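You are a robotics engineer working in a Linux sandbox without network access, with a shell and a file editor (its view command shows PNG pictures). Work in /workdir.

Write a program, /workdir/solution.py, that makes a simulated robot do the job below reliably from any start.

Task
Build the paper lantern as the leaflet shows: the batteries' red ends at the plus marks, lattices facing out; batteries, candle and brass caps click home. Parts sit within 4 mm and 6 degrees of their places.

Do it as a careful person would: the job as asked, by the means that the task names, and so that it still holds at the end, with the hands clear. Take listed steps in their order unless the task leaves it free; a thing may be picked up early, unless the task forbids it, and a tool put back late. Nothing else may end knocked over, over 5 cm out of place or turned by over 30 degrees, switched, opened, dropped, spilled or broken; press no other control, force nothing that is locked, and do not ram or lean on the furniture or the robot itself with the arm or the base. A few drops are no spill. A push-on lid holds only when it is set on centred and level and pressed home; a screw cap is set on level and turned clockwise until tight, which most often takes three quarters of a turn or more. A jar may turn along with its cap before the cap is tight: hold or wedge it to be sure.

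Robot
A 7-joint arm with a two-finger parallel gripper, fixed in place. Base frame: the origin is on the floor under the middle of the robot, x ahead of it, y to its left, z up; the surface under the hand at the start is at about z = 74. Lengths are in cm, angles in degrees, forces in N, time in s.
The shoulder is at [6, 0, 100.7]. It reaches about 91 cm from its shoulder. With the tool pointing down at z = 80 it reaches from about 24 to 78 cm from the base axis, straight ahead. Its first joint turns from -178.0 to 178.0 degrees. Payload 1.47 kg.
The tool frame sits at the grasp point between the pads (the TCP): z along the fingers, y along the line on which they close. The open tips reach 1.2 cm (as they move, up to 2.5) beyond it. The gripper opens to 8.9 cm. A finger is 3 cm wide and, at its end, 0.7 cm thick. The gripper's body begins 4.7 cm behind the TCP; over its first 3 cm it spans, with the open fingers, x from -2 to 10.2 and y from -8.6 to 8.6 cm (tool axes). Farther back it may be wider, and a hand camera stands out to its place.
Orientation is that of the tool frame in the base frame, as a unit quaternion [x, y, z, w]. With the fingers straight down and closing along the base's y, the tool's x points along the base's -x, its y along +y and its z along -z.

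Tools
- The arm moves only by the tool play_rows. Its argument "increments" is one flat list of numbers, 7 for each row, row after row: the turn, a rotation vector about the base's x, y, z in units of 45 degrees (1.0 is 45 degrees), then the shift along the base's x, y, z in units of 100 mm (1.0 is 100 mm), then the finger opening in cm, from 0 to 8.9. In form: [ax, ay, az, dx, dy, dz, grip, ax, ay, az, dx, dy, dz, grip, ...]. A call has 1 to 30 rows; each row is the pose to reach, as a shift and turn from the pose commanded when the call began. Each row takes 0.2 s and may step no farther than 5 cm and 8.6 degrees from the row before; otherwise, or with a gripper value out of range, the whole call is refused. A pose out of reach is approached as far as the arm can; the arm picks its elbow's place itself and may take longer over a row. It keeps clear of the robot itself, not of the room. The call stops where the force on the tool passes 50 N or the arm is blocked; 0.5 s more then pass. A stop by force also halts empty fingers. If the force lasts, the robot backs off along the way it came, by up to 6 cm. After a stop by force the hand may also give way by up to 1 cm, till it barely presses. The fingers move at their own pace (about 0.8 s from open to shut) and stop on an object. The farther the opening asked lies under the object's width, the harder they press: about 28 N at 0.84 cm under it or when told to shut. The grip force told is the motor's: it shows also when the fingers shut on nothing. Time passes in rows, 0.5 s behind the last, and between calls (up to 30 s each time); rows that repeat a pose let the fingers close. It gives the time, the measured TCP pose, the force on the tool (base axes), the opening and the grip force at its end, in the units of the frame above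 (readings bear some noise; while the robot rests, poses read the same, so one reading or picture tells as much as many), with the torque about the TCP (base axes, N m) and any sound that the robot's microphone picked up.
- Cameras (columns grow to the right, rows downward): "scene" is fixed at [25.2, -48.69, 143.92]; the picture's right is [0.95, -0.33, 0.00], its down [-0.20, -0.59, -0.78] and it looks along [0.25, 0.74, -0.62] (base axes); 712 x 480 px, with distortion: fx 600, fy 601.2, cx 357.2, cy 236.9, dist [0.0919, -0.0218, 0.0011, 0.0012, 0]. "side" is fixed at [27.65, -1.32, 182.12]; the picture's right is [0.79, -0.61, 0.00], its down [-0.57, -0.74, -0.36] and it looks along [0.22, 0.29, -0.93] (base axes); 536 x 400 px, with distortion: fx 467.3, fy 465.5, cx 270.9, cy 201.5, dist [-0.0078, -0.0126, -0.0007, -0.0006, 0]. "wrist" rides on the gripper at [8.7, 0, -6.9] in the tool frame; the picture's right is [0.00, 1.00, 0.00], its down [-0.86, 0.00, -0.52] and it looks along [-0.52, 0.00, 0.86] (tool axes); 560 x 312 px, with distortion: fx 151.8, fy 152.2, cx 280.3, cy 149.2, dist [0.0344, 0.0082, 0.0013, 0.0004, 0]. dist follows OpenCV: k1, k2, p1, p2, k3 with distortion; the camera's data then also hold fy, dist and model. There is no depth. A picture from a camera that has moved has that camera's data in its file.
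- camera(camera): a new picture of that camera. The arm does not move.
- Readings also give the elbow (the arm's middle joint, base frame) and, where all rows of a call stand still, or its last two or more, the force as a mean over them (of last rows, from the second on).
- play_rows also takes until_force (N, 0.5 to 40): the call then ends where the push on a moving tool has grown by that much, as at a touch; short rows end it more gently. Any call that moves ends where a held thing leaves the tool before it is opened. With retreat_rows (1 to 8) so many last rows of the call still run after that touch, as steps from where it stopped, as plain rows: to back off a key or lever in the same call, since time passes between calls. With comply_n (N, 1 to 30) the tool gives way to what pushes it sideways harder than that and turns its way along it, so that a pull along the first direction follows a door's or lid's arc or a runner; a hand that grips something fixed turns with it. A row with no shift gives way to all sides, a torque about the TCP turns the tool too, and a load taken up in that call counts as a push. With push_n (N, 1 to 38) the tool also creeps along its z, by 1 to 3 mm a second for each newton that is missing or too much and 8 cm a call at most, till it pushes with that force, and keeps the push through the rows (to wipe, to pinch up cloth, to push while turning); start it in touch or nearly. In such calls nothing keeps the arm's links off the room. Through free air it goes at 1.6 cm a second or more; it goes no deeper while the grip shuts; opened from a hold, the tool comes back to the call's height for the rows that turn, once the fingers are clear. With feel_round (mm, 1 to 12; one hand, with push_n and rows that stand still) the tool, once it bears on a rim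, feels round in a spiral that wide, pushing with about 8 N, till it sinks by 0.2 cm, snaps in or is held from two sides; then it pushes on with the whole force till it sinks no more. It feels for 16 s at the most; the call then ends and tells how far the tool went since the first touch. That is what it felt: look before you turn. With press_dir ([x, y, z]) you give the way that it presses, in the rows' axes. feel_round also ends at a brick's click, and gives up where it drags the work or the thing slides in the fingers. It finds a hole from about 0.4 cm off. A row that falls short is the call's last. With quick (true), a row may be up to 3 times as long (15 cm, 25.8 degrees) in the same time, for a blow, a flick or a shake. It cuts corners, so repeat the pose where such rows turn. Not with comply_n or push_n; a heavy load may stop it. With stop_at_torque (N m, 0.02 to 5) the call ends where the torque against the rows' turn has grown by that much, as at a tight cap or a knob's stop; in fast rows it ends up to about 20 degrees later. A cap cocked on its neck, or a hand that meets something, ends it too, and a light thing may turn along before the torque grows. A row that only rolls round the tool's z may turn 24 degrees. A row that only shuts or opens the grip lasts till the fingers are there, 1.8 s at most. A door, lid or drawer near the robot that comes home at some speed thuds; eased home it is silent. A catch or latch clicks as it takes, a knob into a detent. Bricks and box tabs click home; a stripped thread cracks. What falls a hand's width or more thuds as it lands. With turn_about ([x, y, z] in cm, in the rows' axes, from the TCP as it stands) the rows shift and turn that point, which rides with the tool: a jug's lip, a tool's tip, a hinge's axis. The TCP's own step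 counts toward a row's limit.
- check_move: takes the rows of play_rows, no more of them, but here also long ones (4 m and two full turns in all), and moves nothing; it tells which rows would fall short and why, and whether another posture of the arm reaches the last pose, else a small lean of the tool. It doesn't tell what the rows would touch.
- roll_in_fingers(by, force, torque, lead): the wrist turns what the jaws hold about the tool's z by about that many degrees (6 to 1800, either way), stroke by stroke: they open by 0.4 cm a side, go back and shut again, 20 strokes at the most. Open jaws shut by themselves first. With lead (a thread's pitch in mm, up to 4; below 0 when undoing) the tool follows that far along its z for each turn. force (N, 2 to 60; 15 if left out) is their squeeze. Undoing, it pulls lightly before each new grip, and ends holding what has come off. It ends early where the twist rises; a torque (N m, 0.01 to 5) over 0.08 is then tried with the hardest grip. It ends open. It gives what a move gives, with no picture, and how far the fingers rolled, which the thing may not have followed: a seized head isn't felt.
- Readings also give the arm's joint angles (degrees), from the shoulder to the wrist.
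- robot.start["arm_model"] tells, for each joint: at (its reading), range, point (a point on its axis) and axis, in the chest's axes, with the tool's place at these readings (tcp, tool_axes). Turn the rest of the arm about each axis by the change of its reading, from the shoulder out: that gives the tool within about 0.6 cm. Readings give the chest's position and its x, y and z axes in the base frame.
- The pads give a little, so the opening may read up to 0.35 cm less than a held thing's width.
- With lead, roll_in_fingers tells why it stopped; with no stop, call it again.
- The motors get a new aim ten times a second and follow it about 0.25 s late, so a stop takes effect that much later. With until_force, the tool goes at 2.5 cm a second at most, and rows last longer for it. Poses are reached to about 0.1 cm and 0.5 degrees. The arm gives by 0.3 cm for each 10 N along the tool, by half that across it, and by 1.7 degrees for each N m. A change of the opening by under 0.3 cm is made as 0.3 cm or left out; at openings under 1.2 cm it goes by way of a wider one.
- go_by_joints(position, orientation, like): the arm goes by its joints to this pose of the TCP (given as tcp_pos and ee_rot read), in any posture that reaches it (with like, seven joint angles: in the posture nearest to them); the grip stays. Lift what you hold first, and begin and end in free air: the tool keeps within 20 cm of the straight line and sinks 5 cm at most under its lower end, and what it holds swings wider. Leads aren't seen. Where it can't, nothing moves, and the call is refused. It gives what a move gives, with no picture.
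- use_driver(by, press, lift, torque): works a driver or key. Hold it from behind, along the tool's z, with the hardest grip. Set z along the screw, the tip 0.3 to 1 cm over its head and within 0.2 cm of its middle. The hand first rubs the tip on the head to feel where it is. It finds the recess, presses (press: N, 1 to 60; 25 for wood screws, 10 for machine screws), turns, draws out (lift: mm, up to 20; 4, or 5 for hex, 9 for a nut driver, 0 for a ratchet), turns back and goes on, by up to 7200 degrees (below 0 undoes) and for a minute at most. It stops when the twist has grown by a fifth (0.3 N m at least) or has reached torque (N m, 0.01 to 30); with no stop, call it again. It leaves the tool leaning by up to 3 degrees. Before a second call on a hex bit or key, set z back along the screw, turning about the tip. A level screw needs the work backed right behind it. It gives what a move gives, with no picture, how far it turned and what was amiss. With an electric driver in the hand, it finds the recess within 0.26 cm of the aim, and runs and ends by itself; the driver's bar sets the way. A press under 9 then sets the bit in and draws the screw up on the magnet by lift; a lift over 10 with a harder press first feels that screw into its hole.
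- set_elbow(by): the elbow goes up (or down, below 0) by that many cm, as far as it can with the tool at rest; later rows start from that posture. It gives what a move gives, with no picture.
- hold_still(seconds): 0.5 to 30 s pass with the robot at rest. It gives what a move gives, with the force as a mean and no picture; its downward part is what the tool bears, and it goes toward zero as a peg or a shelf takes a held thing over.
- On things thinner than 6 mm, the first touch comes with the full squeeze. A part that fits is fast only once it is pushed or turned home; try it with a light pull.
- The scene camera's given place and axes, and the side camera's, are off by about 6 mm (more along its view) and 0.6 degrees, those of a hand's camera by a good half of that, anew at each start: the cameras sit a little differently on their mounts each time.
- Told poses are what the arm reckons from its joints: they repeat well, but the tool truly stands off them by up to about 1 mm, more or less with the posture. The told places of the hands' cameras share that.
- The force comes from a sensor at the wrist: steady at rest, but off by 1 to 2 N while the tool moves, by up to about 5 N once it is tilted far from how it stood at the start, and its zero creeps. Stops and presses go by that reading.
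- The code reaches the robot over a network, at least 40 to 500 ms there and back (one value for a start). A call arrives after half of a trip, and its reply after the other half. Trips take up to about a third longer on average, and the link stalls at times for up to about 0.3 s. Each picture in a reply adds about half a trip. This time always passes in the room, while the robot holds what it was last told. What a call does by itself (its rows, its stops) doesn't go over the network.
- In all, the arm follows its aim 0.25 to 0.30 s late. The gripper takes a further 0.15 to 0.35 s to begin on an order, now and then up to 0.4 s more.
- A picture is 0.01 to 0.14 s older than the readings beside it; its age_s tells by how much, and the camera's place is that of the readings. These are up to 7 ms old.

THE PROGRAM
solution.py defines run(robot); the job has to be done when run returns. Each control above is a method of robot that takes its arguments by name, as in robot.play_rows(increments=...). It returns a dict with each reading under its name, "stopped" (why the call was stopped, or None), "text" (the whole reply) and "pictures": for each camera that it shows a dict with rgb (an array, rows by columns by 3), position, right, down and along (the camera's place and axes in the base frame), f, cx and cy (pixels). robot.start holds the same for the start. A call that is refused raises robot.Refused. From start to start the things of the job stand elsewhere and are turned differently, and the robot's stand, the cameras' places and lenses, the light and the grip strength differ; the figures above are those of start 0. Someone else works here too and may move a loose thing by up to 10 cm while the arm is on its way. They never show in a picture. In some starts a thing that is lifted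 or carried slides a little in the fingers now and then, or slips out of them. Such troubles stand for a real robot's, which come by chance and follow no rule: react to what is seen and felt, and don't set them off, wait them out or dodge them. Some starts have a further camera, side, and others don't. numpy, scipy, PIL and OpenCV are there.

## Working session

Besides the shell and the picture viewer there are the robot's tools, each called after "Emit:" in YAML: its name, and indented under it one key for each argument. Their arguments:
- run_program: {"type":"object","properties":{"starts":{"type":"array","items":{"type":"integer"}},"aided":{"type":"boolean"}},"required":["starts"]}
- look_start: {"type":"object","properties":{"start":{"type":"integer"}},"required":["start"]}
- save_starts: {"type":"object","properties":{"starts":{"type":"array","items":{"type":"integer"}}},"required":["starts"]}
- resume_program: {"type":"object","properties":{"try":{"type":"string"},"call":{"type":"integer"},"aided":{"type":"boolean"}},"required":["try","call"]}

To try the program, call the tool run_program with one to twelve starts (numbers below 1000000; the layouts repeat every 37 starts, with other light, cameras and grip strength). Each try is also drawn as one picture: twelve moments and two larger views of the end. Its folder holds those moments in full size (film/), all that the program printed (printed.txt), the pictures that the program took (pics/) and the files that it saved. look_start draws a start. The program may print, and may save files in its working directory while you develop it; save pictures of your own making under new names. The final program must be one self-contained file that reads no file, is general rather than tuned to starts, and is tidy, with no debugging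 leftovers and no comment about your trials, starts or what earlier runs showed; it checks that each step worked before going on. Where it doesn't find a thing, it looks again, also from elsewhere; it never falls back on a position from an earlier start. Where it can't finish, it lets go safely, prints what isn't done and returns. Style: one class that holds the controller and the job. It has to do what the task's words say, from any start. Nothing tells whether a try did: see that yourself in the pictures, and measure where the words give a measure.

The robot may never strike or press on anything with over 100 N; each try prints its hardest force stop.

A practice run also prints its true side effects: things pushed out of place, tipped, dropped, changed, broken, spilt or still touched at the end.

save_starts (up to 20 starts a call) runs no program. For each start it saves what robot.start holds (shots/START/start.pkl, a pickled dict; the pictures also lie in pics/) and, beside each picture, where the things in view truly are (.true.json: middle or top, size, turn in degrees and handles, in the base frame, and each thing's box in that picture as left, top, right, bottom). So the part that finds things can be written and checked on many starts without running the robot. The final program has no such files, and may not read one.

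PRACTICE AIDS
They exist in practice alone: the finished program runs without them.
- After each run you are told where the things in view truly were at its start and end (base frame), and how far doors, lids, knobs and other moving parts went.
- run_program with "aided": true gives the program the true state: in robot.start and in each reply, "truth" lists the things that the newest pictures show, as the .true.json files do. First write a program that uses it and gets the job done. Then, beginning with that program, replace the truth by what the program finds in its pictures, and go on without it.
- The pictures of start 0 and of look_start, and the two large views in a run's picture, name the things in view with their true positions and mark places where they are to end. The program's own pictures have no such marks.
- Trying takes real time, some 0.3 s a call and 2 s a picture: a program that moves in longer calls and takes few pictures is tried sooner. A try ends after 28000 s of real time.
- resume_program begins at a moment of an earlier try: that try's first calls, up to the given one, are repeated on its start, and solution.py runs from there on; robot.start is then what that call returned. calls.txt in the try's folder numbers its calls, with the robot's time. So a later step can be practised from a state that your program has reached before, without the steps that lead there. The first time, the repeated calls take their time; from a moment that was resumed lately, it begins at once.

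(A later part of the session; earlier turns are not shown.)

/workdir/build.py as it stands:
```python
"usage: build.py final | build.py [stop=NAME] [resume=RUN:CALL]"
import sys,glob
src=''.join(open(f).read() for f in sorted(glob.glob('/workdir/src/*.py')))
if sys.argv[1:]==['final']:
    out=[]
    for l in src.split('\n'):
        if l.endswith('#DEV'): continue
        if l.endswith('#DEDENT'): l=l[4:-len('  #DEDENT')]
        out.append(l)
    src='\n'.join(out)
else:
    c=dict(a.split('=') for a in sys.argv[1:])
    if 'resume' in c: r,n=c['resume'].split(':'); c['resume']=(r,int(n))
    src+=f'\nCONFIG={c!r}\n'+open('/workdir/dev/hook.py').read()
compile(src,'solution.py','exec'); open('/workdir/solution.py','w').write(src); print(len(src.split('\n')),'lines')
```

```bash
cd /workdir; grep -v "probe\|lowered\|swayed\|plinth #" runs/044_start99/log.txt | sed -n 1,95p | cut -c1-190
```

```text
316 623s --- lower rails cpu 1
320 629s locate #106 rail s0.81 c1.00 n1050 at[55.5   6.34 75.42] err[-0.   -0.06  0.02] yaw0 t0  new 0.81 alone 0.81 0.1 up 1.00 [-0.01  0.06  0.01]
324 634s locate #107 rail s0.78 c0.99 n1196 at[59.39  9.48 75.43] err[-0.01 -0.02  0.03] yaw0 t0  new 0.76 alone 0.77 0.1 up 1.00 [0.02 0.02 0.02]
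328 640s locate #108 rail s0.76 c1.00 n1087 at[67.09 15.82 75.42] err[-0.01 -0.08  0.02] yaw0 t180  new 0.81 alone 0.82 0.1 up -1.00 [-0.04  0.04  0.01]
332 646s locate #109 rail s0.76 c1.00 n1061 at[63.23 12.65 75.41] err[-0.07 -0.05  0.01] yaw0 t180  new 0.73 alone 0.75 0.1 up -1.00 [-0.01  0.03  0.01]
336 650s locate #110 rail s0.80 c1.00 n1192 at[55.5   6.29 75.41] err[ 0.   -0.11  0.01] yaw0 t0  new 0.87 alone 0.87 0.1 up 1.00 [ 0.01 -0.05 -0.01]
336 650s shifting 6.5
336 650s plan rail ('lower rails', 1) cost 0.9 open 3.8 gap 0.60 tilt 1/0 [  0.     0.     2.15   0.   180.     0.  ]
338 654s locate #111 rail s0.38 c0.81 n1631 at[52.21 10.35 75.42] err[-3.29  3.95  0.02] yaw0 t0  new 0.41 alone 0.50 18.0 up 1.00 [ 0.82 -0.98  0.01]
343 662s hold #112 rail s0.31 c0.91 n529 at[51.36 11.29 79.12] err[-4.14  4.99  0.02] yaw0 t0 [ 0.01  0.   -0.04] | alt 0.31 n528 [0.   0.01 0.  ] 2.01
348 671s TROUBLE a rail was badly held
348 671s --- lower rails cpu 7
352 676s locate #113 rail s0.83 c1.00 n1124 at[59.37  9.49 75.43] err[-0.03 -0.01  0.03] yaw0 t0  new 0.85 alone 0.86 0.2 up 1.00 [-0.01  0.02 -0.01]
352 676s shifting 3.0
352 676s plan rail ('lower rails', 1) cost 0.9 open 3.8 gap 0.60 tilt 0/0 [  0.     0.     2.15   0.   180.     0.  ]
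354 679s locate #114 rail s0.50 c0.90 n1496 at[57.21 12.17 75.43] err[-2.19  2.67  0.03] yaw0 t0  new 0.47 alone 0.50 0.6 up 1.00 [-0.27  0.35  0.01]
354 679s REJECTED #115 rail s0.50 c0.90 n1496 at[57.21 12.17 75.43] err[-2.19  2.67  0.03] yaw0 t0
359 687s hold #116 rail s0.35 c1.00 n529 at[57.38 11.78 79.06] err[-2.02  2.28 -0.04] yaw0 t0 [-0.07 -0.   -0.45] | alt 0.39 n519 [0.14 0.24 2.01] 2.01
364 696s TROUBLE a rail was badly held
364 696s --- lower rails cpu 9
368 702s locate #117 rail s0.52 c0.86 n896 at[53.62  8.45 75.42] err[-1.88  2.15  0.02] yaw0 t0  new 0.48 alone 0.50 0.2 up -1.00 [ 2.22 -2.84  0.03]
368 702s REJECTED #118 rail s0.52 c0.86 n896 at[53.62  8.45 75.42] err[-1.88  2.15  0.02] yaw0 t0
372 708s haunt #119 rail s0.45 c0.88 n1164 at[53.24  8.91 75.41] err[-2.26  2.61  0.01] yaw0 t0 3.04
376 714s found #120 rail s0.74 c1.00 n916 at[55.44  6.22 75.41] err[-0.06 -0.08  0.01] yaw0 t0
380 722s locate #121 rail s0.71 c0.99 n1199 at[55.46  6.21 75.41] err[-0.04 -0.09  0.01] yaw0 t0  new 0.66 alone 0.79 0.2 up 1.00 [ 0.01 -0.01  0.  ]
380 722s plan rail ('lower rails', 1) cost 1.0 open 3.8 gap 0.60 tilt 1/0 [  0.     0.     2.15   0.   180.     0.  ]
382 724s locate #122 rail s0.71 c0.99 n1714 at[55.47  6.24 75.41] err[-0.03 -0.06  0.01] yaw0 t0  new 0.81 alone 0.83 0.2 up 1.00 [ 0.01  0.03 -0.01]
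387 732s hold #123 rail s0.81 c0.95 n530 at[55.4   6.21 79.06] err[ 0.    0.01 -0.04] yaw0 t0 [-0.05  0.03 -0.4 ] | alt 0.81 n530 [-0.05  0.03 -0.41] 2.01
389 736s hold #124 rail s0.78 c0.88 n530 at[43.58 24.82 94.75] err[-0.02 -0.08 -0.05] yaw-0 t0 [-0.   -0.02  0.15] | alt 0.78 n530 [ 0.   -0.02  0.12] 2.01
395 749s check #127 rail s0.76 c1.00 n403 at[43.66 24.82 89.42] err[-0.04 -0.08  0.02] yaw-0 t0 0.13 [ 0.09 -0.06  0.02] [0.76 0.66 0.68 0.74 0.68 0.61 0.71]
395 749s --- lower rails cpu 17
399 754s locate #128 rail s0.54 c0.89 n1070 at[57.15 12.11 75.41] err[-2.25  2.61  0.01] yaw0 t0  new 0.53 alone 0.54 0.2 up -1.00 [-0.34  0.32  0.04]
399 754s REJECTED #129 rail s0.54 c0.89 n1070 at[57.15 12.11 75.41] err[-2.25  2.61  0.01] yaw0 t0
403 760s haunt #130 rail s0.52 c0.88 n1018 at[57.16 12.13 75.43] err[-2.24  2.63  0.03] yaw0 t0 0.46
407 765s found #131 rail s0.75 c1.00 n836 at[59.37  9.37 75.41] err[-0.03 -0.13  0.01] yaw0 t0
411 772s locate #132 rail s0.80 c1.00 n1044 at[59.39  9.43 75.44] err[-0.01 -0.07  0.04] yaw0 t0  new 0.81 alone 0.83 0.2 up 1.00 [0.02 0.06 0.03]
411 772s plan rail ('lower rails', 0) cost 1.1 open 3.8 gap 0.60 tilt 0/0 [  0.     0.     2.15 180.    -0.     0.  ]
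414 778s locate #133 rail s0.81 c0.99 n1558 at[59.38  9.43 75.42] err[-0.02 -0.07  0.02] yaw0 t0  new 0.83 alone 0.84 0.1 up 1.00 [-0.   -0.   -0.02]
419 786s hold #134 rail s0.84 c0.94 n527 at[59.38  9.35 79.09] err[-0.02 -0.05 -0.01] yaw0 t0 [-0.04  0.05 -0.25] | alt 0.84 n527 [-0.04  0.06 -0.29] 2.01
422 793s hold #135 rail s0.78 c0.86 n529 at[46.49 36.49 94.79] err[-0.01 -0.01 -0.01] yaw0 t0 [-0.01  0.01 -0.15] | alt 0.78 n529 [-0.01  0.01 -0.16] 2.01
429 806s check #138 rail s0.77 c1.00 n403 at[46.48 36.45 89.33] err[-0.02 -0.05 -0.07] yaw-0 t0 0.14 [-0.03  0.   -0.07] [0.77 0.52 0.67 0.63 0.64 0.53 0.71]
429 806s --- upper rails cpu 23
433 811s locate #139 rail s0.79 c1.00 n1101 at[63.22 12.67 75.41] err[-0.08 -0.03  0.01] yaw0 t180  new 0.78 alone 0.79 0.1 up -1.00 [-0.01  0.01 -0.  ]
433 811s shifting -2.0
433 811s plan rail ('upper rails', 0) cost 0.8 open 3.8 gap 0.60 tilt 0/0 [ -0.     0.    -2.15   0.     0.   180.  ]
435 813s locate #140 rail s0.77 c1.00 n1516 at[63.23 12.67 75.41] err[-0.07 -0.03  0.01] yaw0 t180  new 0.79 alone 0.82 0.3 up -1.00 [-1.25  1.55 -0.  ]
440 822s hold #141 rail s0.45 c0.55 n430 at[64.48 11.1  79.13] err[ 1.28 -1.6   0.03] yaw0 t180 [-0.02  0.01 -0.02] | alt 0.45 n429 [-0.02  0.01 -0.11] 2.01
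445 831s TROUBLE a rail was badly held
445 831s --- upper rails cpu 25
449 834s locate #142 rail s0.84 c1.00 n1009 at[67.09 15.82 75.42] err[-0.01 -0.08  0.02] yaw0 t180  new 0.84 alone 0.85 0.1 up -1.00 [-0.01 -0.   -0.  ]
449 834s shifting 3.0
449 834s plan rail ('upper rails', 0) cost 0.8 open 3.8 gap 0.60 tilt 1/0 [ -0.     0.    -2.15   0.     0.   180.  ]
451 838s locate #143 rail s0.55 c0.90 n1361 at[65.31 18.03 75.42] err[-1.79  2.13  0.02] yaw0 t180  new 0.55 alone 0.59 6.1 up -1.00 [ 0.12 -0.12  0.  ]
451 838s REJECTED #144 rail s0.55 c0.90 n1361 at[65.31 18.03 75.42] err[-1.79  2.13  0.02] yaw0 t180
456 846s hold #145 rail s0.54 c0.84 n437 at[65.29 18.   79.06] err[-1.81  2.2  -0.04] yaw0 t180 [ 0.13  0.01 -0.27] | alt 0.54 n436 [ 0.12  0.02 -0.24] 2.01
461 855s TROUBLE a rail was badly held
461 855s --- upper rails cpu 27
465 860s locate #146 rail s0.79 c1.00 n925 at[63.17 12.64 75.43] err[-0.03 -0.06  0.03] yaw0 t180  new 0.82 alone 0.83 0.1 up -1.00 [-1.32  1.5   0.04]
465 860s plan rail ('upper rails', 0) cost 1.0 open 3.8 gap 0.60 tilt 1/0 [ 0.    0.   -2.15  0.   -0.   -0.  ]
467 865s locate #147 rail s0.80 c1.00 n1363 at[63.18 12.64 75.43] err[-0.02 -0.06  0.03] yaw0 t180  new 0.81 alone 0.84 0.2 up -1.00 [ 0.02 -0.01 -0.  ]
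472 873s hold #148 rail s0.87 c1.00 n429 at[63.22 12.57 79.08] err[ 0.02 -0.03 -0.02] yaw0 t180 [-0.06  0.04 -0.14] | alt 0.88 n429 [-0.06  0.06 -0.22] 2.01
474 877s hold #149 rail s0.76 c1.00 n428 at[39.18 32.13 94.17] err[-0.02  0.03 -0.03] yaw-0 t179 [ 0.04 -0.01 -0.2 ] | alt 0.76 n428 [ 0.04 -0.   -0.21] 2.01
487 915s check #152 rail s0.69 c1.00 n348 at[39.17 32.15 89.41] err[-0.03 -0.05  0.01] yaw0 t180 0.06 [-0.03  0.03  0.01] [0.69 0.65 0.63 0.72 0.65 0.65 0.68]
487 915s --- upper rails cpu 30
491 921s locate #153 rail s0.72 c1.00 n1018 at[67.05 15.76 75.42] err[-0.05 -0.04  0.02] yaw0 t180  new 0.65 alone 0.76 1.3 up -1.00 [ 1.84 -2.4   0.  ]
491 921s plan rail ('upper rails', 1) cost 1.1 open 3.8 gap 0.60 tilt 0/0 [ 0.    0.   -2.15  0.   -0.   -0.  ]
493 927s locate #154 rail s0.75 c1.00 n1457 at[67.07 15.75 75.41] err[-0.03 -0.05  0.01] yaw0 t180  new 0.83 alone 0.85 0.2 up -1.00 [ 0.02 -0.01 -0.01]
498 934s hold #155 rail s0.88 c1.00 n429 at[67.07 15.72 79.13] err[-0.03 -0.08  0.03] yaw0 t180 [-0.01  0.02 -0.14] | alt 0.88 n429 [-0.02  0.03 -0.17] 2.01
500 938s hold #156 rail s0.77 c1.00 n429 at[50.8  29.26 94.17] err[ 0.   -0.04  0.07] yaw-0 t180 [-0.01 -0.01  0.04] | alt 0.74 n430 [ 0.   -0.   -0.08] 2.01
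511 968s check #159 rail s0.71 c1.00 n354 at[50.89 29.27 89.42] err[-0.01 -0.03  0.02] yaw-0 t180 0.1 [0.06 0.02 0.02] [0.71 0.63 0.68 0.65 0.61 0.61 0.71]
511 968s --- brass caps cpu 33
515 974s locate #160 cap s0.73 c1.00 n115 at[34.81 42.98 75.71]  new 0.83 alone 0.88 0.4 up 1.00 [0.01 0.04 0.01]
515 974s plan cap None cost 2.7 open 3.4 gap 0.39 tilt 14/0 [  -0.47    0.27    2.92 -168.77   45.22   22.22]
517 983s locate #161 cap s0.69 c1.00 n177 at[34.8  42.98 75.7 ]  new 0.66 alone 0.81 0.4 up 1.00 [-0.01  0.   -0.  ]
522 991s hold #162 cap s0.68 c1.00 n69 at[34.76 42.97 79.38] [ 0.02 -0.01  0.17] | alt 0.73 n69 [ 0.06 -0.06  0.27] 1.68
524 994s hold #163 cap s0.81 c1.00 n69 at[15.92 49.96 78.86] [-0.   -0.02  0.19] | alt 0.86 n69 [ 0.06 -0.1   0.17] 1.68
529 1003s --- brass caps cpu 38
533 1007s locate #164 cap s0.82 c1.00 n124 at[15.95 50.28 75.7 ]  new 0.81 alone 0.82 0.2 up 1.00 [-0.05  0.28  0.  ]
533 1007s plan cap ('brass caps', 3) cost 1.1 open 3.4 gap 0.20 tilt 0/0 [  0.     0.     2.7  166.3  -68.88   0.  ]
535 1010s locate #165 cap s0.81 c1.00 n187 at[15.96 50.28 75.71]  new 0.79 alone 0.81 0.5 up 1.00 [ 0.   -0.01  0.  ]
540 1017s hold #166 cap s0.87 c0.97 n49 at[15.96 50.22 79.4 ] [ 0.01 -0.01  0.25] | alt 0.92 n49 [ 0.06 -0.08  0.77] 1.6
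542 1020s hold #167 cap s0.76 c0.99 n49 at[40.66 37.94 95.1 ] [ 0.02 -0.    0.13] | alt 0.82 n48 [ 0.02 -0.02  8.26] 1.6
548 1031s check #170 cap s0.70 c1.00 n51 at[40.62 37.96 91.12] 0.05 [-0.04  0.01  0.02] [0.7  0.76 0.47 0.63 0.63 0.5 ]
558 1044s pressed True 0.03 [-1.5 -1.2 29.4] 0.0
559 1046s --- brass caps cpu 40
563 1052s locate #171 cap s0.67 c1.00 n124 at[ 2.17 52.23 74.91]  new 0.63 alone 0.76 0.6 up 1.00 [-0.02  0.04  0.  ]
563 1052s plan cap ('brass caps', 1) cost 1.1 open 2.3 gap 0.20 tilt 0/0 [  0.     0.     2.7  178.46 -23.49   0.  ]
566 1057s locate #172 cap s0.67 c1.00 n188 at[ 2.18 52.23 74.91]  new 0.67 alone 0.76 0.4 up 1.00 [ 0.01 -0.    0.  ]
571 1065s hold #173 cap s0.75 c0.97 n51 at[ 2.09 52.3  78.65] [ 0.01 -0.    0.07] | alt 0.78 n51 [ 0.04 -0.06  0.6 ] 1.63
573 1070s hold #174 cap s0.75 c1.00 n51 at[49.43 23.37 95.09] [ 0.01  0.   -0.02] | alt 0.75 n50 [-0.    0.02 -0.01] 1.63
579 1080s check #177 cap s0.72 c1.00 n51 at[49.38 23.44 91.12] 0.03 [0.01 0.   0.02] [0.72 0.42 0.26 0.61 0.59 0.61]
585 1090s pressed True 0.04 [-1.  -0.8 13.3] 0.0
586 1091s --- brass caps cpu 41
590 1098s locate #178 cap s0.86 c1.00 n125 at[15.43 55.82 75.83]  new 0.88 alone 0.89 0.0 up 1.00 [-0.02  0.02  0.13]
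590 1098s plan cap ('brass caps', 0) cost 1.1 open 3.4 gap 0.20 tilt 3/0 [  0.     0.     2.7  142.8  109.58   0.  ]
```

```bash
cd /workdir && python build.py final && python dev/lint.py; awk 'length>120{print FILENAME": "FNR": "length}' solution.py; grep -n "DEV\|note(\|open(" solution.py; cp solution.py final_045.py; rm -rf src_045; cp -r src src_045; sed -n 1,30p solution.py
```

```text
2419 lines
unused def __init__
single kw return_index; single kw borderMode; single kw endpoint; single kw borderType; single kw orientation; single kw flags; 
fields never read ['plain', 'spacing']
"""Builds the paper lantern.

Lengths are in cm, angles in degrees and forces in N. A pose is a 4 x 4 matrix.
Every part has a model made of convex solids. The models are fitted to the edges
in the pictures, and they keep the hand clear of everything that has been seen.
"""
import contextlib
import itertools
import re
from types import SimpleNamespace

import cv2
import numpy as np
from scipy.spatial import ConvexHull, cKDTree
from scipy.spatial.transform import Rotation

X, Y, Z = np.eye(3)
inverse = np.linalg.inv


# ---------------------------------------------------------------- poses

def unit(v):
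    v = np.asarray(v, float)
    return v / np.maximum(np.linalg.norm(v, axis=-1, keepdims=True), 1e-12)


def pose(rotation=None, place=(0, 0, 0)):
    T = np.eye(4)
    if rotation is not None:
```

Emit:
run_program:
  starts: [125,126,127,128,129,130,131,132,133,134]

```text
start 125: the program ran to its end; ended at 1084 s after 537 calls; force stops 0; side effects: none; picture: runs/045_start125/film.png
truly, at the start (base frame, cm): lantern plinth middle [47.8, 4.6, 76.0], turned -111.0 degrees; grooved post middle [50.7, -13.8, 83.0], turned -83.0 degrees; grooved post middle [51.5, -20.2, 83.0], turned -83.0 degrees; grooved post middle [52.3, -26.7, 83.0], turned -83.0 degrees; grooved post middle [53.1, -33.1, 83.0], turned -83.0 degrees; cream lattice panel middle [46.3, 43.7, 80.7], turned -90.0 degrees; red lattice panel middle [46.3, 29.3, 80.7], turned -90.0 degrees; cream lattice panel middle [53.3, 43.7, 80.7], turned -90.0 degrees; red lattice panel middle [53.3, 29.3, 80.7], turned -90.0 degrees; top rail middle [31.0, -20.5, 75.4], turned -83.0 degrees; top rail middle [36.0, -19.9, 75.4], turned -83.0 degrees; top rail middle [40.9, -19.3, 75.4], turned -83.0 degrees; top rail middle [45.9, -18.7, 75.4], turned -83.0 degrees; lantern roof middle [32.7, 24.1, 77.1], turned -10.0 degrees; lantern battery middle [26.2, -36.3, 74.7], turned 60.0 degrees; lantern battery middle [45.6, -42.2, 74.7], turned 28.0 degrees
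truly, at the end (base frame, cm): lantern plinth middle [47.9, 4.6, 76.0], turned -111.0 degrees; grooved post middle [55.6, 7.9, 83.0], turned 158.0 degrees; grooved post middle [51.3, -3.2, 83.0], turned 69.0 degrees; grooved post middle [44.5, 12.3, 83.1], turned -111.0 degrees; grooved post middle [40.1, 1.1, 83.1], turned -22.0 degrees; cream lattice panel middle [53.5, 2.4, 82.7], turned 69.0 degrees; red lattice panel middle [45.7, -1.1, 82.7], turned -22.0 degrees; cream lattice panel middle [42.3, 6.8, 82.7], turned -111.0 degrees; red lattice panel middle [50.1, 10.1, 82.7], turned 158.0 degrees; top rail middle [42.2, 6.7, 89.4], turned 69.0 degrees; top rail middle [53.5, 2.4, 89.4], turned 69.0 degrees; top rail middle [45.7, -1.1, 89.4], turned -21.0 degrees; top rail middle [50.0, 10.1, 89.4], turned -21.0 degrees; lantern roof middle [47.9, 4.5, 91.7], turned -21.0 degrees; lantern battery middle [44.7, 5.9, 77.9], turned -111.0 degrees; lantern battery middle [51.0, 3.3, 78.0], turned -111.0 degrees
The lantern is built.

start 126: the program ran to its end; ended at 1182 s after 544 calls; force stops 0; side effects: none; picture: runs/045_start126/film.png
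truly, at the start (base frame, cm): lantern plinth middle [38.8, 37.3, 76.0], turned -94.0 degrees; grooved post middle [56.8, 27.5, 83.0], turned -49.0 degrees; grooved post middle [61.1, 22.6, 83.0], turned -49.0 degrees; grooved post middle [65.4, 17.7, 83.0], turned -49.0 degrees; grooved post middle [69.7, 12.8, 83.0], turned -49.0 degrees; cream lattice panel middle [8.9, 64.9, 80.7], turned -40.0 degrees; red lattice panel middle [19.9, 55.6, 80.7], turned -40.0 degrees; cream lattice panel middle [13.4, 70.2, 80.7], turned -40.0 degrees; red lattice panel middle [24.4, 61.0, 80.7], turned -40.0 degrees; top rail middle [44.3, 10.7, 75.4], turned -49.0 degrees; top rail middle [48.1, 14.0, 75.4], turned -49.0 degrees; top rail middle [51.8, 17.4, 75.4], turned -49.0 degrees; top rail middle [55.6, 20.7, 75.4], turned -49.0 degrees; lantern roof middle [13.0, 47.7, 77.1], turned -40.0 degrees; lantern battery middle [53.1, -7.4, 74.7], turned -22.0 degrees; lantern battery middle [62.7, -0.7, 75.2], turned 133.0 degrees
truly, at the end (base frame, cm): lantern plinth middle [38.9, 37.3, 76.0], turned -94.0 degrees; grooved post middle [45.3, 42.8, 83.0], turned 176.0 degrees; grooved post middle [33.3, 43.7, 83.0], turned -94.0 degrees; grooved post middle [44.4, 30.9, 83.0], turned 86.0 degrees; grooved post middle [32.5, 31.7, 83.1], turned -4.0 degrees; cream lattice panel middle [44.9, 36.9, 82.7], turned 86.0 degrees; red lattice panel middle [38.5, 31.3, 82.7], turned -4.0 degrees; cream lattice panel middle [32.9, 37.8, 82.7], turned -94.0 degrees; red lattice panel middle [39.4, 43.3, 82.7], turned 176.0 degrees; top rail middle [32.9, 37.7, 89.4], turned 86.0 degrees; top rail middle [44.9, 36.9, 89.4], turned 86.0 degrees; top rail middle [38.5, 31.3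, 89.4], turned -4.0 degrees; top rail middle [39.3, 43.3, 89.4], turned -4.0 degrees; lantern roof middle [39.0, 37.3, 91.7], turned -94.0 degrees; lantern battery middle [42.3, 37.1, 77.9], turned -94.0 degrees; lantern battery middle [35.5, 37.6, 77.9], turned -94.0 degrees
The lantern is built.

start 127: the program ran to its end; ended at 2767 s after 1295 calls; force stops 0; side effects: none; picture: runs/045_start127/film.png
truly, at the start (base frame, cm): lantern plinth middle [39.7, 33.6, 76.0], turned 137.0 degrees; grooved post middle [54.0, 26.1, 83.0], turned -43.0 degrees; grooved post middle [58.8, 21.7, 83.0], turned -43.0 degrees; grooved post middle [63.6, 17.3, 83.0], turned -43.0 degrees; grooved post middle [68.4, 12.9, 83.0], turned -43.0 degrees; cream lattice panel middle [11.5, 59.8, 80.7], turned -45.0 degrees; red lattice panel middle [21.6, 49.5, 80.7], turned -45.0 degrees; cream lattice panel middle [16.5, 64.7, 80.7], turned -45.0 degrees; red lattice panel middle [26.6, 54.5, 80.7], turned -45.0 degrees; top rail middle [43.3, 8.2, 75.4], turned -43.0 degrees; top rail middle [46.7, 11.9, 75.4], turned -43.0 degrees; top rail middle [50.1, 15.6, 75.4], turned -43.0 degrees; top rail middle [53.5, 19.2, 75.4], turned -43.0 degrees; lantern roof middle [10.3, 46.1, 77.1], turned 97.0 degrees; lantern battery middle [49.7, -2.7, 75.2], turned 58.0 degrees; lantern battery middle [63.2, -1.3, 75.2], turned 144.0 degrees
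truly, at the end (base frame, cm): lantern plinth middle [39.6, 33.5, 76.0], turned 135.0 degrees; grooved post middle [39.6, 42.0, 83.1], turned -135.0 degrees; grooved post middle [57.9, 35.4, 75.8], turned 144.0 degrees; grooved post middle [39.7, 25.0, 83.1], turned 45.0 degrees; grooved post middle [31.2, 33.5, 83.1], turned -45.0 degrees; cream lattice panel middle [19.2, 61.8, 76.9], turned 41.0 degrees; red lattice panel middle [42.7, 30.2, 82.7], turned 63.0 degrees; cream lattice panel middle [35.4, 29.3, 82.7], turned 135.0 degrees; red lattice panel middle [35.4, 37.7, 82.7], turned -135.0 degrees; top rail middle [35.4, 29.2, 89.4], turned -45.0 degrees; top rail middle [43.9, 37.8, 88.3], turned -45.0 degrees; top rail middle [35.5, 37.6, 89.6], turned 45.0 degrees; top rail middle [43.8, 29.3, 89.0], turned 46.0 degrees; lantern roof middle [10.3, 46.1, 77.1], turned 97.0 degrees; lantern battery middle [42.1, 35.9, 77.9], turned 135.0 degrees; lantern battery middle [37.3, 31.0, 77.9], turned 135.0 degrees
Stopped: there is no way to take a cap
Not done: brass caps, roof

start 128: the program ran to its end; ended at 1067 s after 575 calls; force stops 0; side effects: none; picture: runs/045_start128/film.png
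truly, at the start (base frame, cm): lantern plinth middle [46.8, -10.9, 76.0], turned -63.0 degrees; grooved post middle [52.0, -30.0, 83.0], turned -90.0 degrees; grooved post middle [52.0, -36.5, 83.0], turned -90.0 degrees; grooved post middle [52.0, -43.0, 83.0], turned -90.0 degrees; grooved post middle [52.0, -49.5, 83.0], turned -90.0 degrees; cream lattice panel middle [47.0, 29.6, 80.7], turned -95.0 degrees; red lattice panel middle [45.7, 15.2, 80.7], turned -95.0 degrees; cream lattice panel middle [54.0, 28.9, 80.7], turned -95.0 degrees; red lattice panel middle [52.6, 14.6, 80.7], turned -95.0 degrees; top rail middle [31.6, -34.3, 75.4], turned -90.0 degrees; top rail middle [42.5, -54.9, 75.1], turned -2.0 degrees; top rail middle [41.6, -34.3, 75.4], turned -90.0 degrees; top rail middle [46.6, -34.3, 75.4], turned -90.0 degrees; lantern roof middle [32.2, 9.9, 77.1], turned 171.0 degrees; lantern battery middle [38.5, -46.4, 75.5], turned 1.0 degrees; lantern battery middle [27.7, -53.9, 75.2], turned -1.0 degrees
truly, at the end (base frame, cm): lantern plinth middle [46.8, -10.9, 76.0], turned -63.0 degrees; grooved post middle [54.9, -13.5, 83.0], turned 117.0 degrees; grooved post middle [44.2, -19.0, 83.1], turned 27.0 degrees; grooved post middle [49.4, -2.8, 83.0], turned -153.0 degrees; grooved post middle [38.7, -8.3, 83.0], turned -63.0 degrees; cream lattice panel middle [41.4, -13.7, 82.7], turned -63.0 degrees; red lattice panel middle [49.6, -16.2, 82.7], turned 28.0 degrees; cream lattice panel middle [52.1, -8.2, 82.7], turned 118.0 degrees; red lattice panel middle [44.1, -5.5, 82.7], turned -153.0 degrees; top rail middle [41.5, -13.7, 89.4], turned -63.0 degrees; top rail middle [52.1, -8.2, 89.4], turned -63.0 degrees; top rail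 middle [44.0, -5.6, 89.4], turned 27.0 degrees; top rail middle [49.5, -16.2, 89.4], turned 27.0 degrees; lantern roof middle [46.8, -10.9, 91.7], turned 117.0 degrees; lantern battery middle [49.8, -9.3, 77.9], turned -63.0 degrees; lantern battery middle [43.8, -12.5, 77.9], turned -63.0 degrees
The lantern is built.

start 129: the program ran to its end; ended at 993 s after 562 calls; force stops 0; side effects: none; picture: runs/045_start129/film.png
truly, at the start (base frame, cm): lantern plinth middle [42.3, -2.5, 76.0], turned 56.0 degrees; grooved post middle [50.1, -26.6, 83.0], turned -98.0 degrees; grooved post middle [49.3, -33.1, 83.0], turned -98.0 degrees; grooved post middle [48.4, -39.5, 83.0], turned -98.0 degrees; grooved post middle [47.5, -46.0, 83.0], turned -98.0 degrees; cream lattice panel middle [42.3, 32.9, 80.7], turned -93.0 degrees; red lattice panel middle [41.5, 18.5, 80.7], turned -93.0 degrees; cream lattice panel middle [49.2, 32.6, 80.7], turned -93.0 degrees; red lattice panel middle [48.5, 18.2, 80.7], turned -93.0 degrees; top rail middle [24.1, -31.2, 74.6], turned -96.0 degrees; top rail middle [34.3, -28.8, 75.4], turned -98.0 degrees; top rail middle [39.3, -29.5, 75.4], turned -98.0 degrees; top rail middle [44.2, -30.2, 75.4], turned -98.0 degrees; lantern roof middle [29.8, 16.7, 77.1], turned -99.0 degrees; lantern battery middle [31.9, -54.4, 74.7], turned 156.0 degrees; lantern battery middle [38.9, -42.7, 75.5], turned -60.0 degrees
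truly, at the end (base frame, cm): lantern plinth middle [42.3, -2.5, 76.0], turned 56.0 degrees; grooved post middle [50.6, -0.9, 83.0], turned 145.0 degrees; grooved post middle [43.9, -10.8, 83.0], turned 56.0 degrees; grooved post middle [40.7, 5.9, 83.0], turned -125.0 degrees; grooved post middle [34.0, -4.0, 83.0], turned -35.0 degrees; cream lattice panel middle [47.3, -5.8, 82.7], turned 56.0 degrees; red lattice panel middle [39.0, -7.4, 82.7], turned -35.0 degrees; cream lattice panel middle [37.4, 1.0, 82.7], turned -124.0 degrees; red lattice panel middle [45.7, 2.5, 82.7], turned 146.0 degrees; top rail middle [37.3, 0.9, 89.4], turned 56.0 degrees; top rail middle [47.3, -5.8, 89.4], turned 56.0 degrees; top rail middle [38.9, -7.4, 89.4], turned -34.0 degrees; top rail middle [45.7, 2.5, 89.4], turned -34.0 degrees; lantern roof middle [42.3, -2.4, 91.7], turned -124.0 degrees; lantern battery middle [45.1, -4.4, 77.9], turned 56.0 degrees; lantern battery middle [39.5, -0.5, 77.9], turned 56.0 degrees
The lantern is built.

start 130: the program ran to its end; ended at 1194 s after 630 calls; force stops 1, the hardest at 785 N; side effects: none; picture: runs/045_start130/film.png
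truly, at the start (base frame, cm): lantern plinth middle [36.9, 36.2, 76.0], turned -138.0 degrees; grooved post middle [58.6, 32.4, 83.0], turned -40.0 degrees; grooved post middle [63.6, 28.2, 83.0], turned -40.0 degrees; grooved post middle [68.6, 24.1, 83.0], turned -40.0 degrees; grooved post middle [73.6, 19.9, 83.0], turned -40.0 degrees; cream lattice panel middle [12.4, 67.2, 80.7], turned -45.0 degrees; red lattice panel middle [22.6, 57.0, 80.7], turned -45.0 degrees; cream lattice panel middle [17.4, 72.1, 80.7], turned -45.0 degrees; red lattice panel middle [27.6, 62.0, 80.7], turned -45.0 degrees; top rail middle [43.7, 14.0, 75.1], turned 135.0 degrees; top rail middle [52.1, 17.8, 75.4], turned -40.0 degrees; top rail middle [55.3, 21.7, 75.4], turned -40.0 degrees; top rail middle [58.5, 25.5, 75.4], turned -40.0 degrees; lantern roof middle [15.4, 46.1, 77.1], turned -104.0 degrees; lantern battery middle [61.0, 1.5, 75.5], turned -78.0 degrees; lantern battery middle [64.2, 8.6, 75.9], turned -40.0 degrees
truly, at the end (base frame, cm): lantern plinth middle [36.9, 36.2, 76.0], turned -138.0 degrees; grooved post middle [37.4, 44.7, 83.0], turned -138.0 degrees; grooved post middle [45.4, 35.8, 83.0], turned 131.0 degrees; grooved post middle [36.5, 27.8, 83.0], turned 42.0 degrees; grooved post middle [28.5, 36.7, 83.0], turned -48.0 degrees; cream lattice panel middle [32.9, 40.7, 82.7], turned -138.0 degrees; red lattice panel middle [41.4, 40.3, 82.7], turned 132.0 degrees; cream lattice panel middle [40.9, 31.8, 82.7], turned 42.0 degrees; red lattice panel middle [32.5, 32.3, 82.7], turned -48.0 degrees; top rail middle [56.5, 22.9, 74.7], turned 88.0 degrees; top rail middle [62.8, 24.9, 75.6], turned -76.0 degrees; top rail middle [64.4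, 29.0, 75.4], turned -67.0 degrees; top rail middle [40.9, 31.9, 89.4], turned 42.0 degrees; lantern roof middle [15.4, 46.1, 77.1], turned -104.0 degrees; lantern battery middle [34.8, 38.8, 77.9], turned -138.0 degrees; lantern battery middle [39.3, 33.8, 77.9], turned -138.0 degrees
Stopped: there is no way to take a rail
Not done: lower rails, upper rails, brass caps, roof

start 131: the program ran to its end; ended at 1174 s after 573 calls; force stops 0; side effects: none; picture: runs/045_start131/film.png
truly, at the start (base frame, cm): lantern plinth middle [46.5, -4.5, 76.0], turned -166.0 degrees; grooved post middle [52.9, -24.3, 83.0], turned -87.0 degrees; grooved post middle [53.3, -30.7, 83.0], turned -87.0 degrees; grooved post middle [53.6, -37.2, 83.0], turned -87.0 degrees; grooved post middle [53.9, -43.7, 83.0], turned -87.0 degrees; cream lattice panel middle [47.6, 29.9, 80.7], turned -95.0 degrees; red lattice panel middle [46.4, 15.5, 80.7], turned -95.0 degrees; cream lattice panel middle [54.6, 29.3, 80.7], turned -95.0 degrees; red lattice panel middle [53.4, 15.0, 80.7], turned -95.0 degrees; top rail middle [31.1, -18.9, 75.3], turned 103.0 degrees; top rail middle [37.8, -29.3, 75.4], turned -87.0 degrees; top rail middle [42.8, -29.0, 75.4], turned -87.0 degrees; top rail middle [47.8, -28.8, 75.4], turned -87.0 degrees; lantern roof middle [37.5, 15.1, 77.1], turned -75.0 degrees; lantern battery middle [25.2, -51.4, 74.7], turned -60.0 degrees; lantern battery middle [48.0, -53.4, 74.7], turned -116.0 degrees
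truly, at the end (base frame, cm): lantern plinth middle [46.5, -4.6, 76.0], turned -166.0 degrees; grooved post middle [53.8, -8.9, 83.0], turned 104.0 degrees; grooved post middle [50.8, 2.8, 83.0], turned -165.0 degrees; grooved post middle [42.2, -11.9, 83.0], turned 14.0 degrees; grooved post middle [39.2, -0.3, 83.0], turned -76.0 degrees; cream lattice panel middle [47.9, -10.3, 82.7], turned 14.0 degrees; red lattice panel middle [40.6, -6.1, 82.7], turned -75.0 degrees; cream lattice panel middle [45.0, 1.3, 82.7], turned -166.0 degrees; red lattice panel middle [52.3, -3.0, 82.7], turned 104.0 degrees; top rail middle [45.0, 1.3, 89.4], turned -166.0 degrees; top rail middle [48.0, -10.3, 89.4], turned 15.0 degrees; top rail middle [40.7, -6.0, 89.4], turned -76.0 degrees; top rail middle [52.3, -3.0, 89.4], turned -76.0 degrees; lantern roof middle [46.5, -4.6, 91.7], turned -75.0 degrees; lantern battery middle [47.3, -7.8, 77.9], turned -166.0 degrees; lantern battery middle [45.7, -1.2, 77.9], turned -166.0 degrees
The lantern is built.

start 132: the program ran to its end; ended at 1176 s after 564 calls; force stops 0; side effects: none; picture: runs/045_start132/film.png
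truly, at the start (base frame, cm): lantern plinth middle [42.0, 36.9, 76.0], turned -37.0 degrees; grooved post middle [60.1, 30.5, 83.0], turned -45.0 degrees; grooved post middle [64.7, 25.9, 83.0], turned -45.0 degrees; grooved post middle [69.3, 21.3, 83.0], turned -45.0 degrees; grooved post middle [73.8, 16.6, 83.0], turned -45.0 degrees; cream lattice panel middle [15.3, 61.8, 80.7], turned -47.0 degrees; red lattice panel middle [25.0, 51.3, 80.7], turned -47.0 degrees; cream lattice panel middle [20.4, 66.6, 80.7], turned -47.0 degrees; red lattice panel middle [30.2, 56.0, 80.7], turned -47.0 degrees; top rail middle [58.1, -3.7, 74.6], turned -44.0 degrees; top rail middle [52.2, 16.6, 75.4], turned -45.0 degrees; top rail middle [55.8, 20.1, 75.4], turned -45.0 degrees; top rail middle [59.3, 23.7, 75.4], turned -45.0 degrees; lantern roof middle [20.1, 42.8, 77.1], turned -67.0 degrees; lantern battery middle [78.3, 5.9, 74.7], turned -120.0 degrees; lantern battery middle [63.6, 9.2, 75.5], turned 124.0 degrees
truly, at the end (base frame, cm): lantern plinth middle [42.0, 36.9, 76.0], turned -37.0 degrees; grooved post middle [40.8, 45.3, 83.0], turned -127.0 degrees; grooved post middle [50.5, 38.1, 83.0], turned 143.0 degrees; grooved post middle [43.3, 28.5, 83.0], turned 53.0 degrees; grooved post middle [33.7, 35.7, 83.0], turned -37.0 degrees; cream lattice panel middle [38.5, 32.1, 82.7], turned -37.0 degrees; red lattice panel middle [46.9, 33.3, 82.7], turned 53.0 degrees; cream lattice panel middle [45.7, 41.7, 82.7], turned 144.0 degrees; red lattice panel middle [37.3, 40.5, 82.7], turned -127.0 degrees; top rail middle [45.7, 41.7, 89.4], turned -37.0 degrees; top rail middle [38.5, 32.1, 89.4], turned -37.0 degrees; top rail middle [37.3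, 40.5, 89.4], turned 53.0 degrees; top rail middle [46.9, 33.3, 89.4], turned 53.0 degrees; lantern roof middle [42.1, 36.9, 91.7], turned -127.0 degrees; lantern battery middle [40.0, 34.1, 77.9], turned -37.0 degrees; lantern battery middle [44.1, 39.6, 77.9], turned -37.0 degrees
The lantern is built.

start 133: the program ran to its end; ended at 1306 s after 783 calls; force stops 0; side effects: none; picture: runs/045_start133/film.png
truly, at the start (base frame, cm): lantern plinth middle [55.2, 9.1, 76.0], turned 167.0 degrees; grooved post middle [65.4, -14.1, 83.0], turned -103.0 degrees; grooved post middle [64.0, -20.4, 83.0], turned -103.0 degrees; grooved post middle [62.6, -26.8, 83.0], turned -103.0 degrees; grooved post middle [61.2, -33.1, 83.0], turned -103.0 degrees; cream lattice panel middle [56.3, 43.7, 80.7], turned -90.0 degrees; red lattice panel middle [56.3, 29.3, 80.7], turned -90.0 degrees; cream lattice panel middle [63.3, 43.7, 80.7], turned -90.0 degrees; red lattice panel middle [63.3, 29.3, 80.7], turned -90.0 degrees; top rail middle [44.6, -13.8, 75.4], turned -103.0 degrees; top rail middle [49.4, -12.9, 75.4], turned -109.0 degrees; top rail middle [54.3, -16.0, 75.4], turned -103.0 degrees; top rail middle [59.2, -17.1, 75.4], turned -103.0 degrees; lantern roof middle [45.8, 29.5, 77.1], turned -90.0 degrees; lantern battery middle [38.3, -26.0, 75.2], turned 163.0 degrees; lantern battery middle [52.8, -42.4, 74.7], turned -145.0 degrees
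truly, at the end (base frame, cm): lantern plinth middle [55.2, 9.1, 76.0], turned 167.0 degrees; grooved post middle [62.4, 13.7, 83.0], turned 167.0 degrees; grooved post middle [59.7, 2.0, 83.1], turned 77.0 degrees; grooved post middle [50.6, 16.3, 83.1], turned -103.0 degrees; grooved post middle [48.0, 4.6, 83.0], turned -13.0 degrees; cream lattice panel middle [53.9, 3.3, 82.7], turned -13.0 degrees; red lattice panel middle [61.0, 7.9, 82.7], turned 77.0 degrees; cream lattice panel middle [56.6, 15.0, 82.7], turned 167.0 degrees; red lattice panel middle [49.4, 10.5, 82.7], turned -102.0 degrees; top rail middle [53.8, 3.3, 89.4], turned -13.0 degrees; top rail middle [56.5, 15.0, 89.4], turned 167.0 degrees; top rail middle [49.3, 10.5, 89.4], turned 77.0 degrees; top rail middle [61.0, 7.8, 89.4], turned 77.0 degrees; lantern roof middle [55.1, 9.3, 91.7], turned -103.0 degrees; lantern battery middle [54.5, 5.8, 77.9], turned 167.0 degrees; lantern battery middle [56.0, 12.4, 77.9], turned 167.0 degrees
The lantern is built.

start 134: the program ran to its end; ended at 1171 s after 641 calls; force stops 0; side effects: none; picture: runs/045_start134/film.png
truly, at the start (base frame, cm): lantern plinth middle [46.5, 27.8, 76.0], turned 138.0 degrees; grooved post middle [61.8, 17.6, 83.0], turned -48.0 degrees; grooved post middle [66.2, 12.8, 83.0], turned -48.0 degrees; grooved post middle [70.6, 8.0, 83.0], turned -48.0 degrees; grooved post middle [74.9, 3.2, 83.0], turned -48.0 degrees; cream lattice panel middle [18.0, 55.9, 80.7], turned -43.0 degrees; red lattice panel middle [28.6, 46.1, 80.7], turned -43.0 degrees; cream lattice panel middle [22.7, 61.0, 80.7], turned -43.0 degrees; red lattice panel middle [33.3, 51.2, 80.7], turned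 -43.0 degrees; top rail middle [49.6, 0.8, 75.4], turned -48.0 degrees; top rail middle [48.9, 7.7, 75.4], turned 127.0 degrees; top rail middle [57.0, 7.5, 75.4], turned -48.0 degrees; top rail middle [60.7, 10.8, 75.4], turned -48.0 degrees; lantern roof middle [24.1, 33.7, 77.1], turned -171.0 degrees; lantern battery middle [60.3, -10.0, 75.9], turned -48.0 degrees; lantern battery middle [64.0, -6.7, 75.9], turned -48.0 degrees
truly, at the end (base frame, cm): lantern plinth middle [46.5, 27.8, 76.0], turned 138.0 degrees; grooved post middle [55.0, 28.3, 83.0], turned 138.0 degrees; grooved post middle [46.1, 36.3, 83.0], turned -132.0 degrees; grooved post middle [47.0, 19.4, 83.0], turned 48.0 degrees; grooved post middle [38.0, 27.4, 83.0], turned -42.0 degrees; cream lattice panel middle [42.5, 23.4, 82.7], turned -42.0 degrees; red lattice panel middle [51.0, 23.9, 82.7], turned 48.0 degrees; cream lattice panel middle [50.5, 32.3, 82.7], turned 138.0 degrees; red lattice panel middle [42.1, 31.9, 82.7], turned -132.0 degrees; top rail middle [50.5, 32.3, 89.4], turned -42.0 degrees; top rail middle [42.5, 23.3, 89.4], turned 138.0 degrees; top rail middle [42.0, 31.8, 89.4], turned -132.0 degrees; top rail middle [51.0, 23.8, 89.4], turned 48.0 degrees; lantern roof middle [46.4, 27.8, 91.7], turned 138.0 degrees; lantern battery middle [44.3, 25.3, 77.9], turned 138.0 degrees; lantern battery middle [48.7, 30.4, 77.9], turned 138.0 degrees
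The lantern is built.
```

```bash
cd /workdir; ls runs/045_start130 | head -20; wc -l runs/045_start130/calls.txt; sed -n 1,5p runs/045_start130/calls.txt; grep -n -i "stop\|force" runs/045_start130/calls.txt | head -20; cat dev/t74.py
```

```text
calls.txt
film
film.png
pics
printed.txt
solution.py
630 runs/045_start130/calls.txt
1 1.2 s play_rows
2 3.6 s go_by_joints
3 7.9 s play_rows
4 8.0 s camera
5 10.6 s play_rows
"wrist pictures between two times"
exec(open('/workdir/dev/lib.py').read())
run=sys.argv[1]; t0,t1,step=map(int,sys.argv[2:5]); d=rundir(run)
calls=[l.split() for l in open(d+'/calls.txt')]; times=[]; t=0
for c in calls:
    try: t=float(c[1])
    except ValueError: pass
    if c[-1]=='camera': times.append((int(c[0]),t))
fs=sorted(glob.glob(d+'/pics/*wrist.png'),key=lambda f:int(f.split('/')[-1].split('_')[0])); print(len(fs),len(times),len(calls)); off=len(fs)-len(times); ims=[]
for f,(n,t) in list(zip(fs[off:],times)):
    if t0<=t<=t1:
        im=cv2.imread(f)[...,::-1].copy(); im=(255*(im/255)**.75).astype(np.uint8); p=_js.load(open(f[:-3]+'json'))
        im=im[:230,90:470].copy(); cv2.putText(im,f'{n} {t:.0f}s '+str(np.round(p['position']).astype(int).tolist()),(3,14),0,.5,(255,255,255),2); ims.append(im)
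print(len(ims)); save('t1',tile(ims[::step],4))
```

View /workdir/runs/045_start130/film.png

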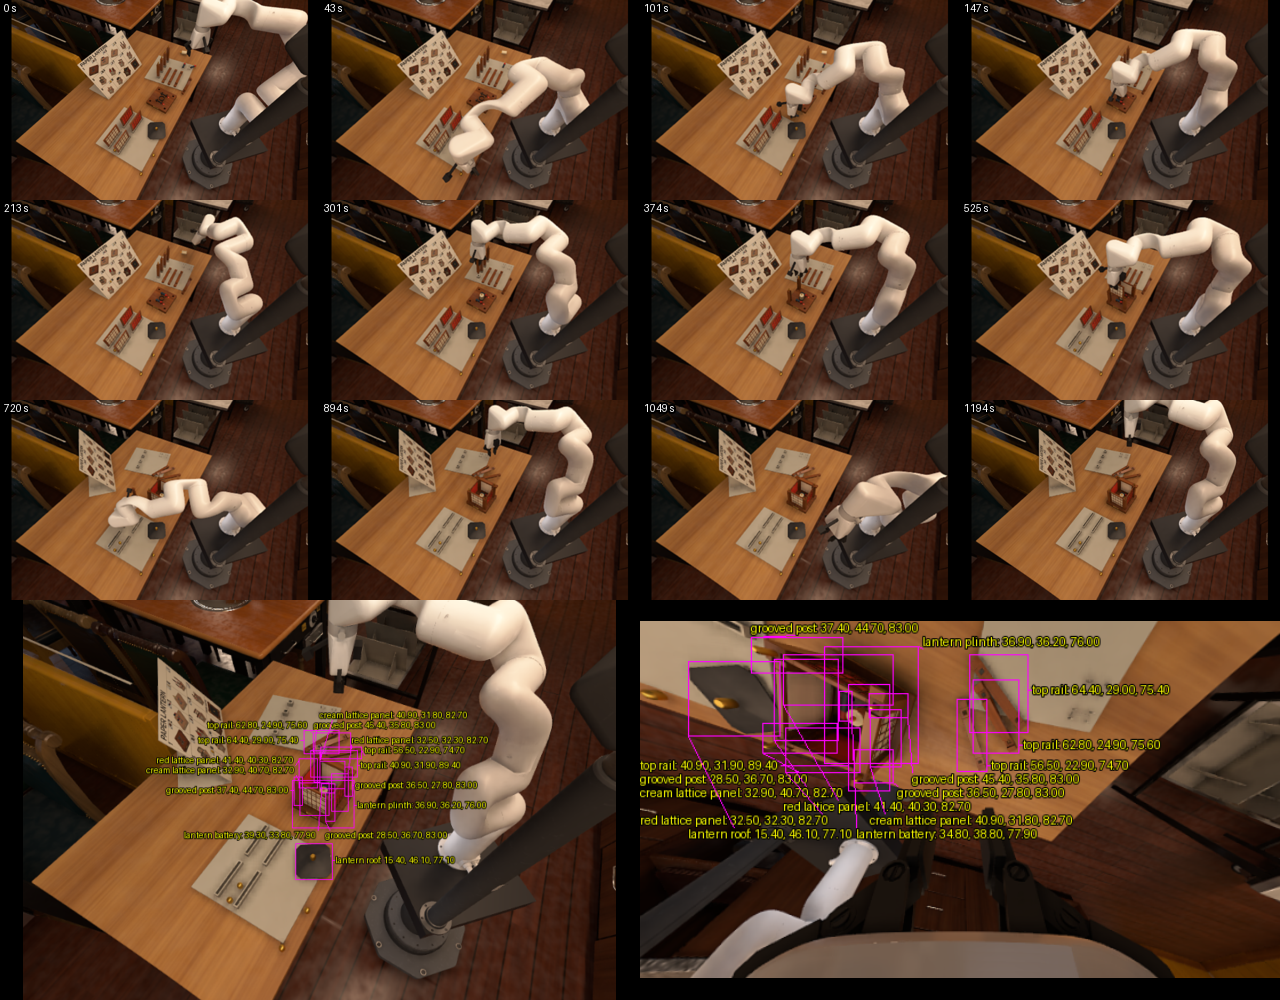

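```bash
cd /workdir && awk '$2>600 && $2<790' runs/045_start130/calls.txt | tr '\n' ';' | sed 's/ s play_rows//g'; echo; ls runs/045_start130/film; cat runs/045_start130/printed.txt; python dev/t74.py 045_start130 620 760 1
```

```text
308 600.9;309 601.1 s camera;310 606.5;311 609.5;312 609.7 s camera;313 611.7;314 614.6;315 615.5;316 618.4;317 622.4;318 627.9;319 630.7;320 632.2;321 634.1;322 634.2 s camera;323 637.7;324 637.9 s camera;325 640.7;326 640.8 s camera;327 643.6;328 643.8 s camera;329 646.2;330 646.3 s camera;331 648.9;332 649.1 s camera;333 651.5;334 651.6 s camera;335 654.1;336 654.2 s camera;337 656.7;338 656.8 s camera;339 659.4;340 659.5 s camera;341 662.3;342 662.5 s camera;343 666.3;344 666.5 s camera;345 668.0;346 671.1;347 672.6;348 674.4;349 675.7;350 677.2;351 677.4 s camera;352 679.5;353 680.4;354 680.6 s camera;355 683.8;356 683.9 s camera;357 686.3;358 686.5 s camera;359 691.5;360 691.7 s camera;361 693.6;362 693.8 s camera;363 702.8;364 702.9 s camera;365 704.4;366 708.6;367 710.3;368 712.0;369 712.1 s camera;370 717.1;371 717.3 s camera;372 718.6;373 720.3;374 723.7;375 725.1;376 726.8;377 731.5;378 731.7 s camera;379 734.6;380 734.8 s camera;381 739.1;382 739.3 s camera;383 742.1;384 742.2 s camera;385 749.5;386 749.6 s camera;387 751.3;388 756.2;389 757.8;390 759.5;391 759.7 s camera;392 765.0;393 766.9;394 767.0 s camera;395 769.3;396 772.1;397 777.1;398 779.1;399 781.0;400 781.1 s camera;401 783.4;402 783.5 s camera;403 785.9;404 786.1 s camera;405 789.3;406 789.5 s camera;
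00_0s.png
01_43s.png
02_101s.png
03_147s.png
04_213s.png
05_301s.png
06_374s.png
07_525s.png
08_720s.png
09_894s.png
10_1049s.png
11_1194s.png
Stopped: there is no way to take a rail
Not done: lower rails, upper rails, brass caps, roof
217 216 630
27
```

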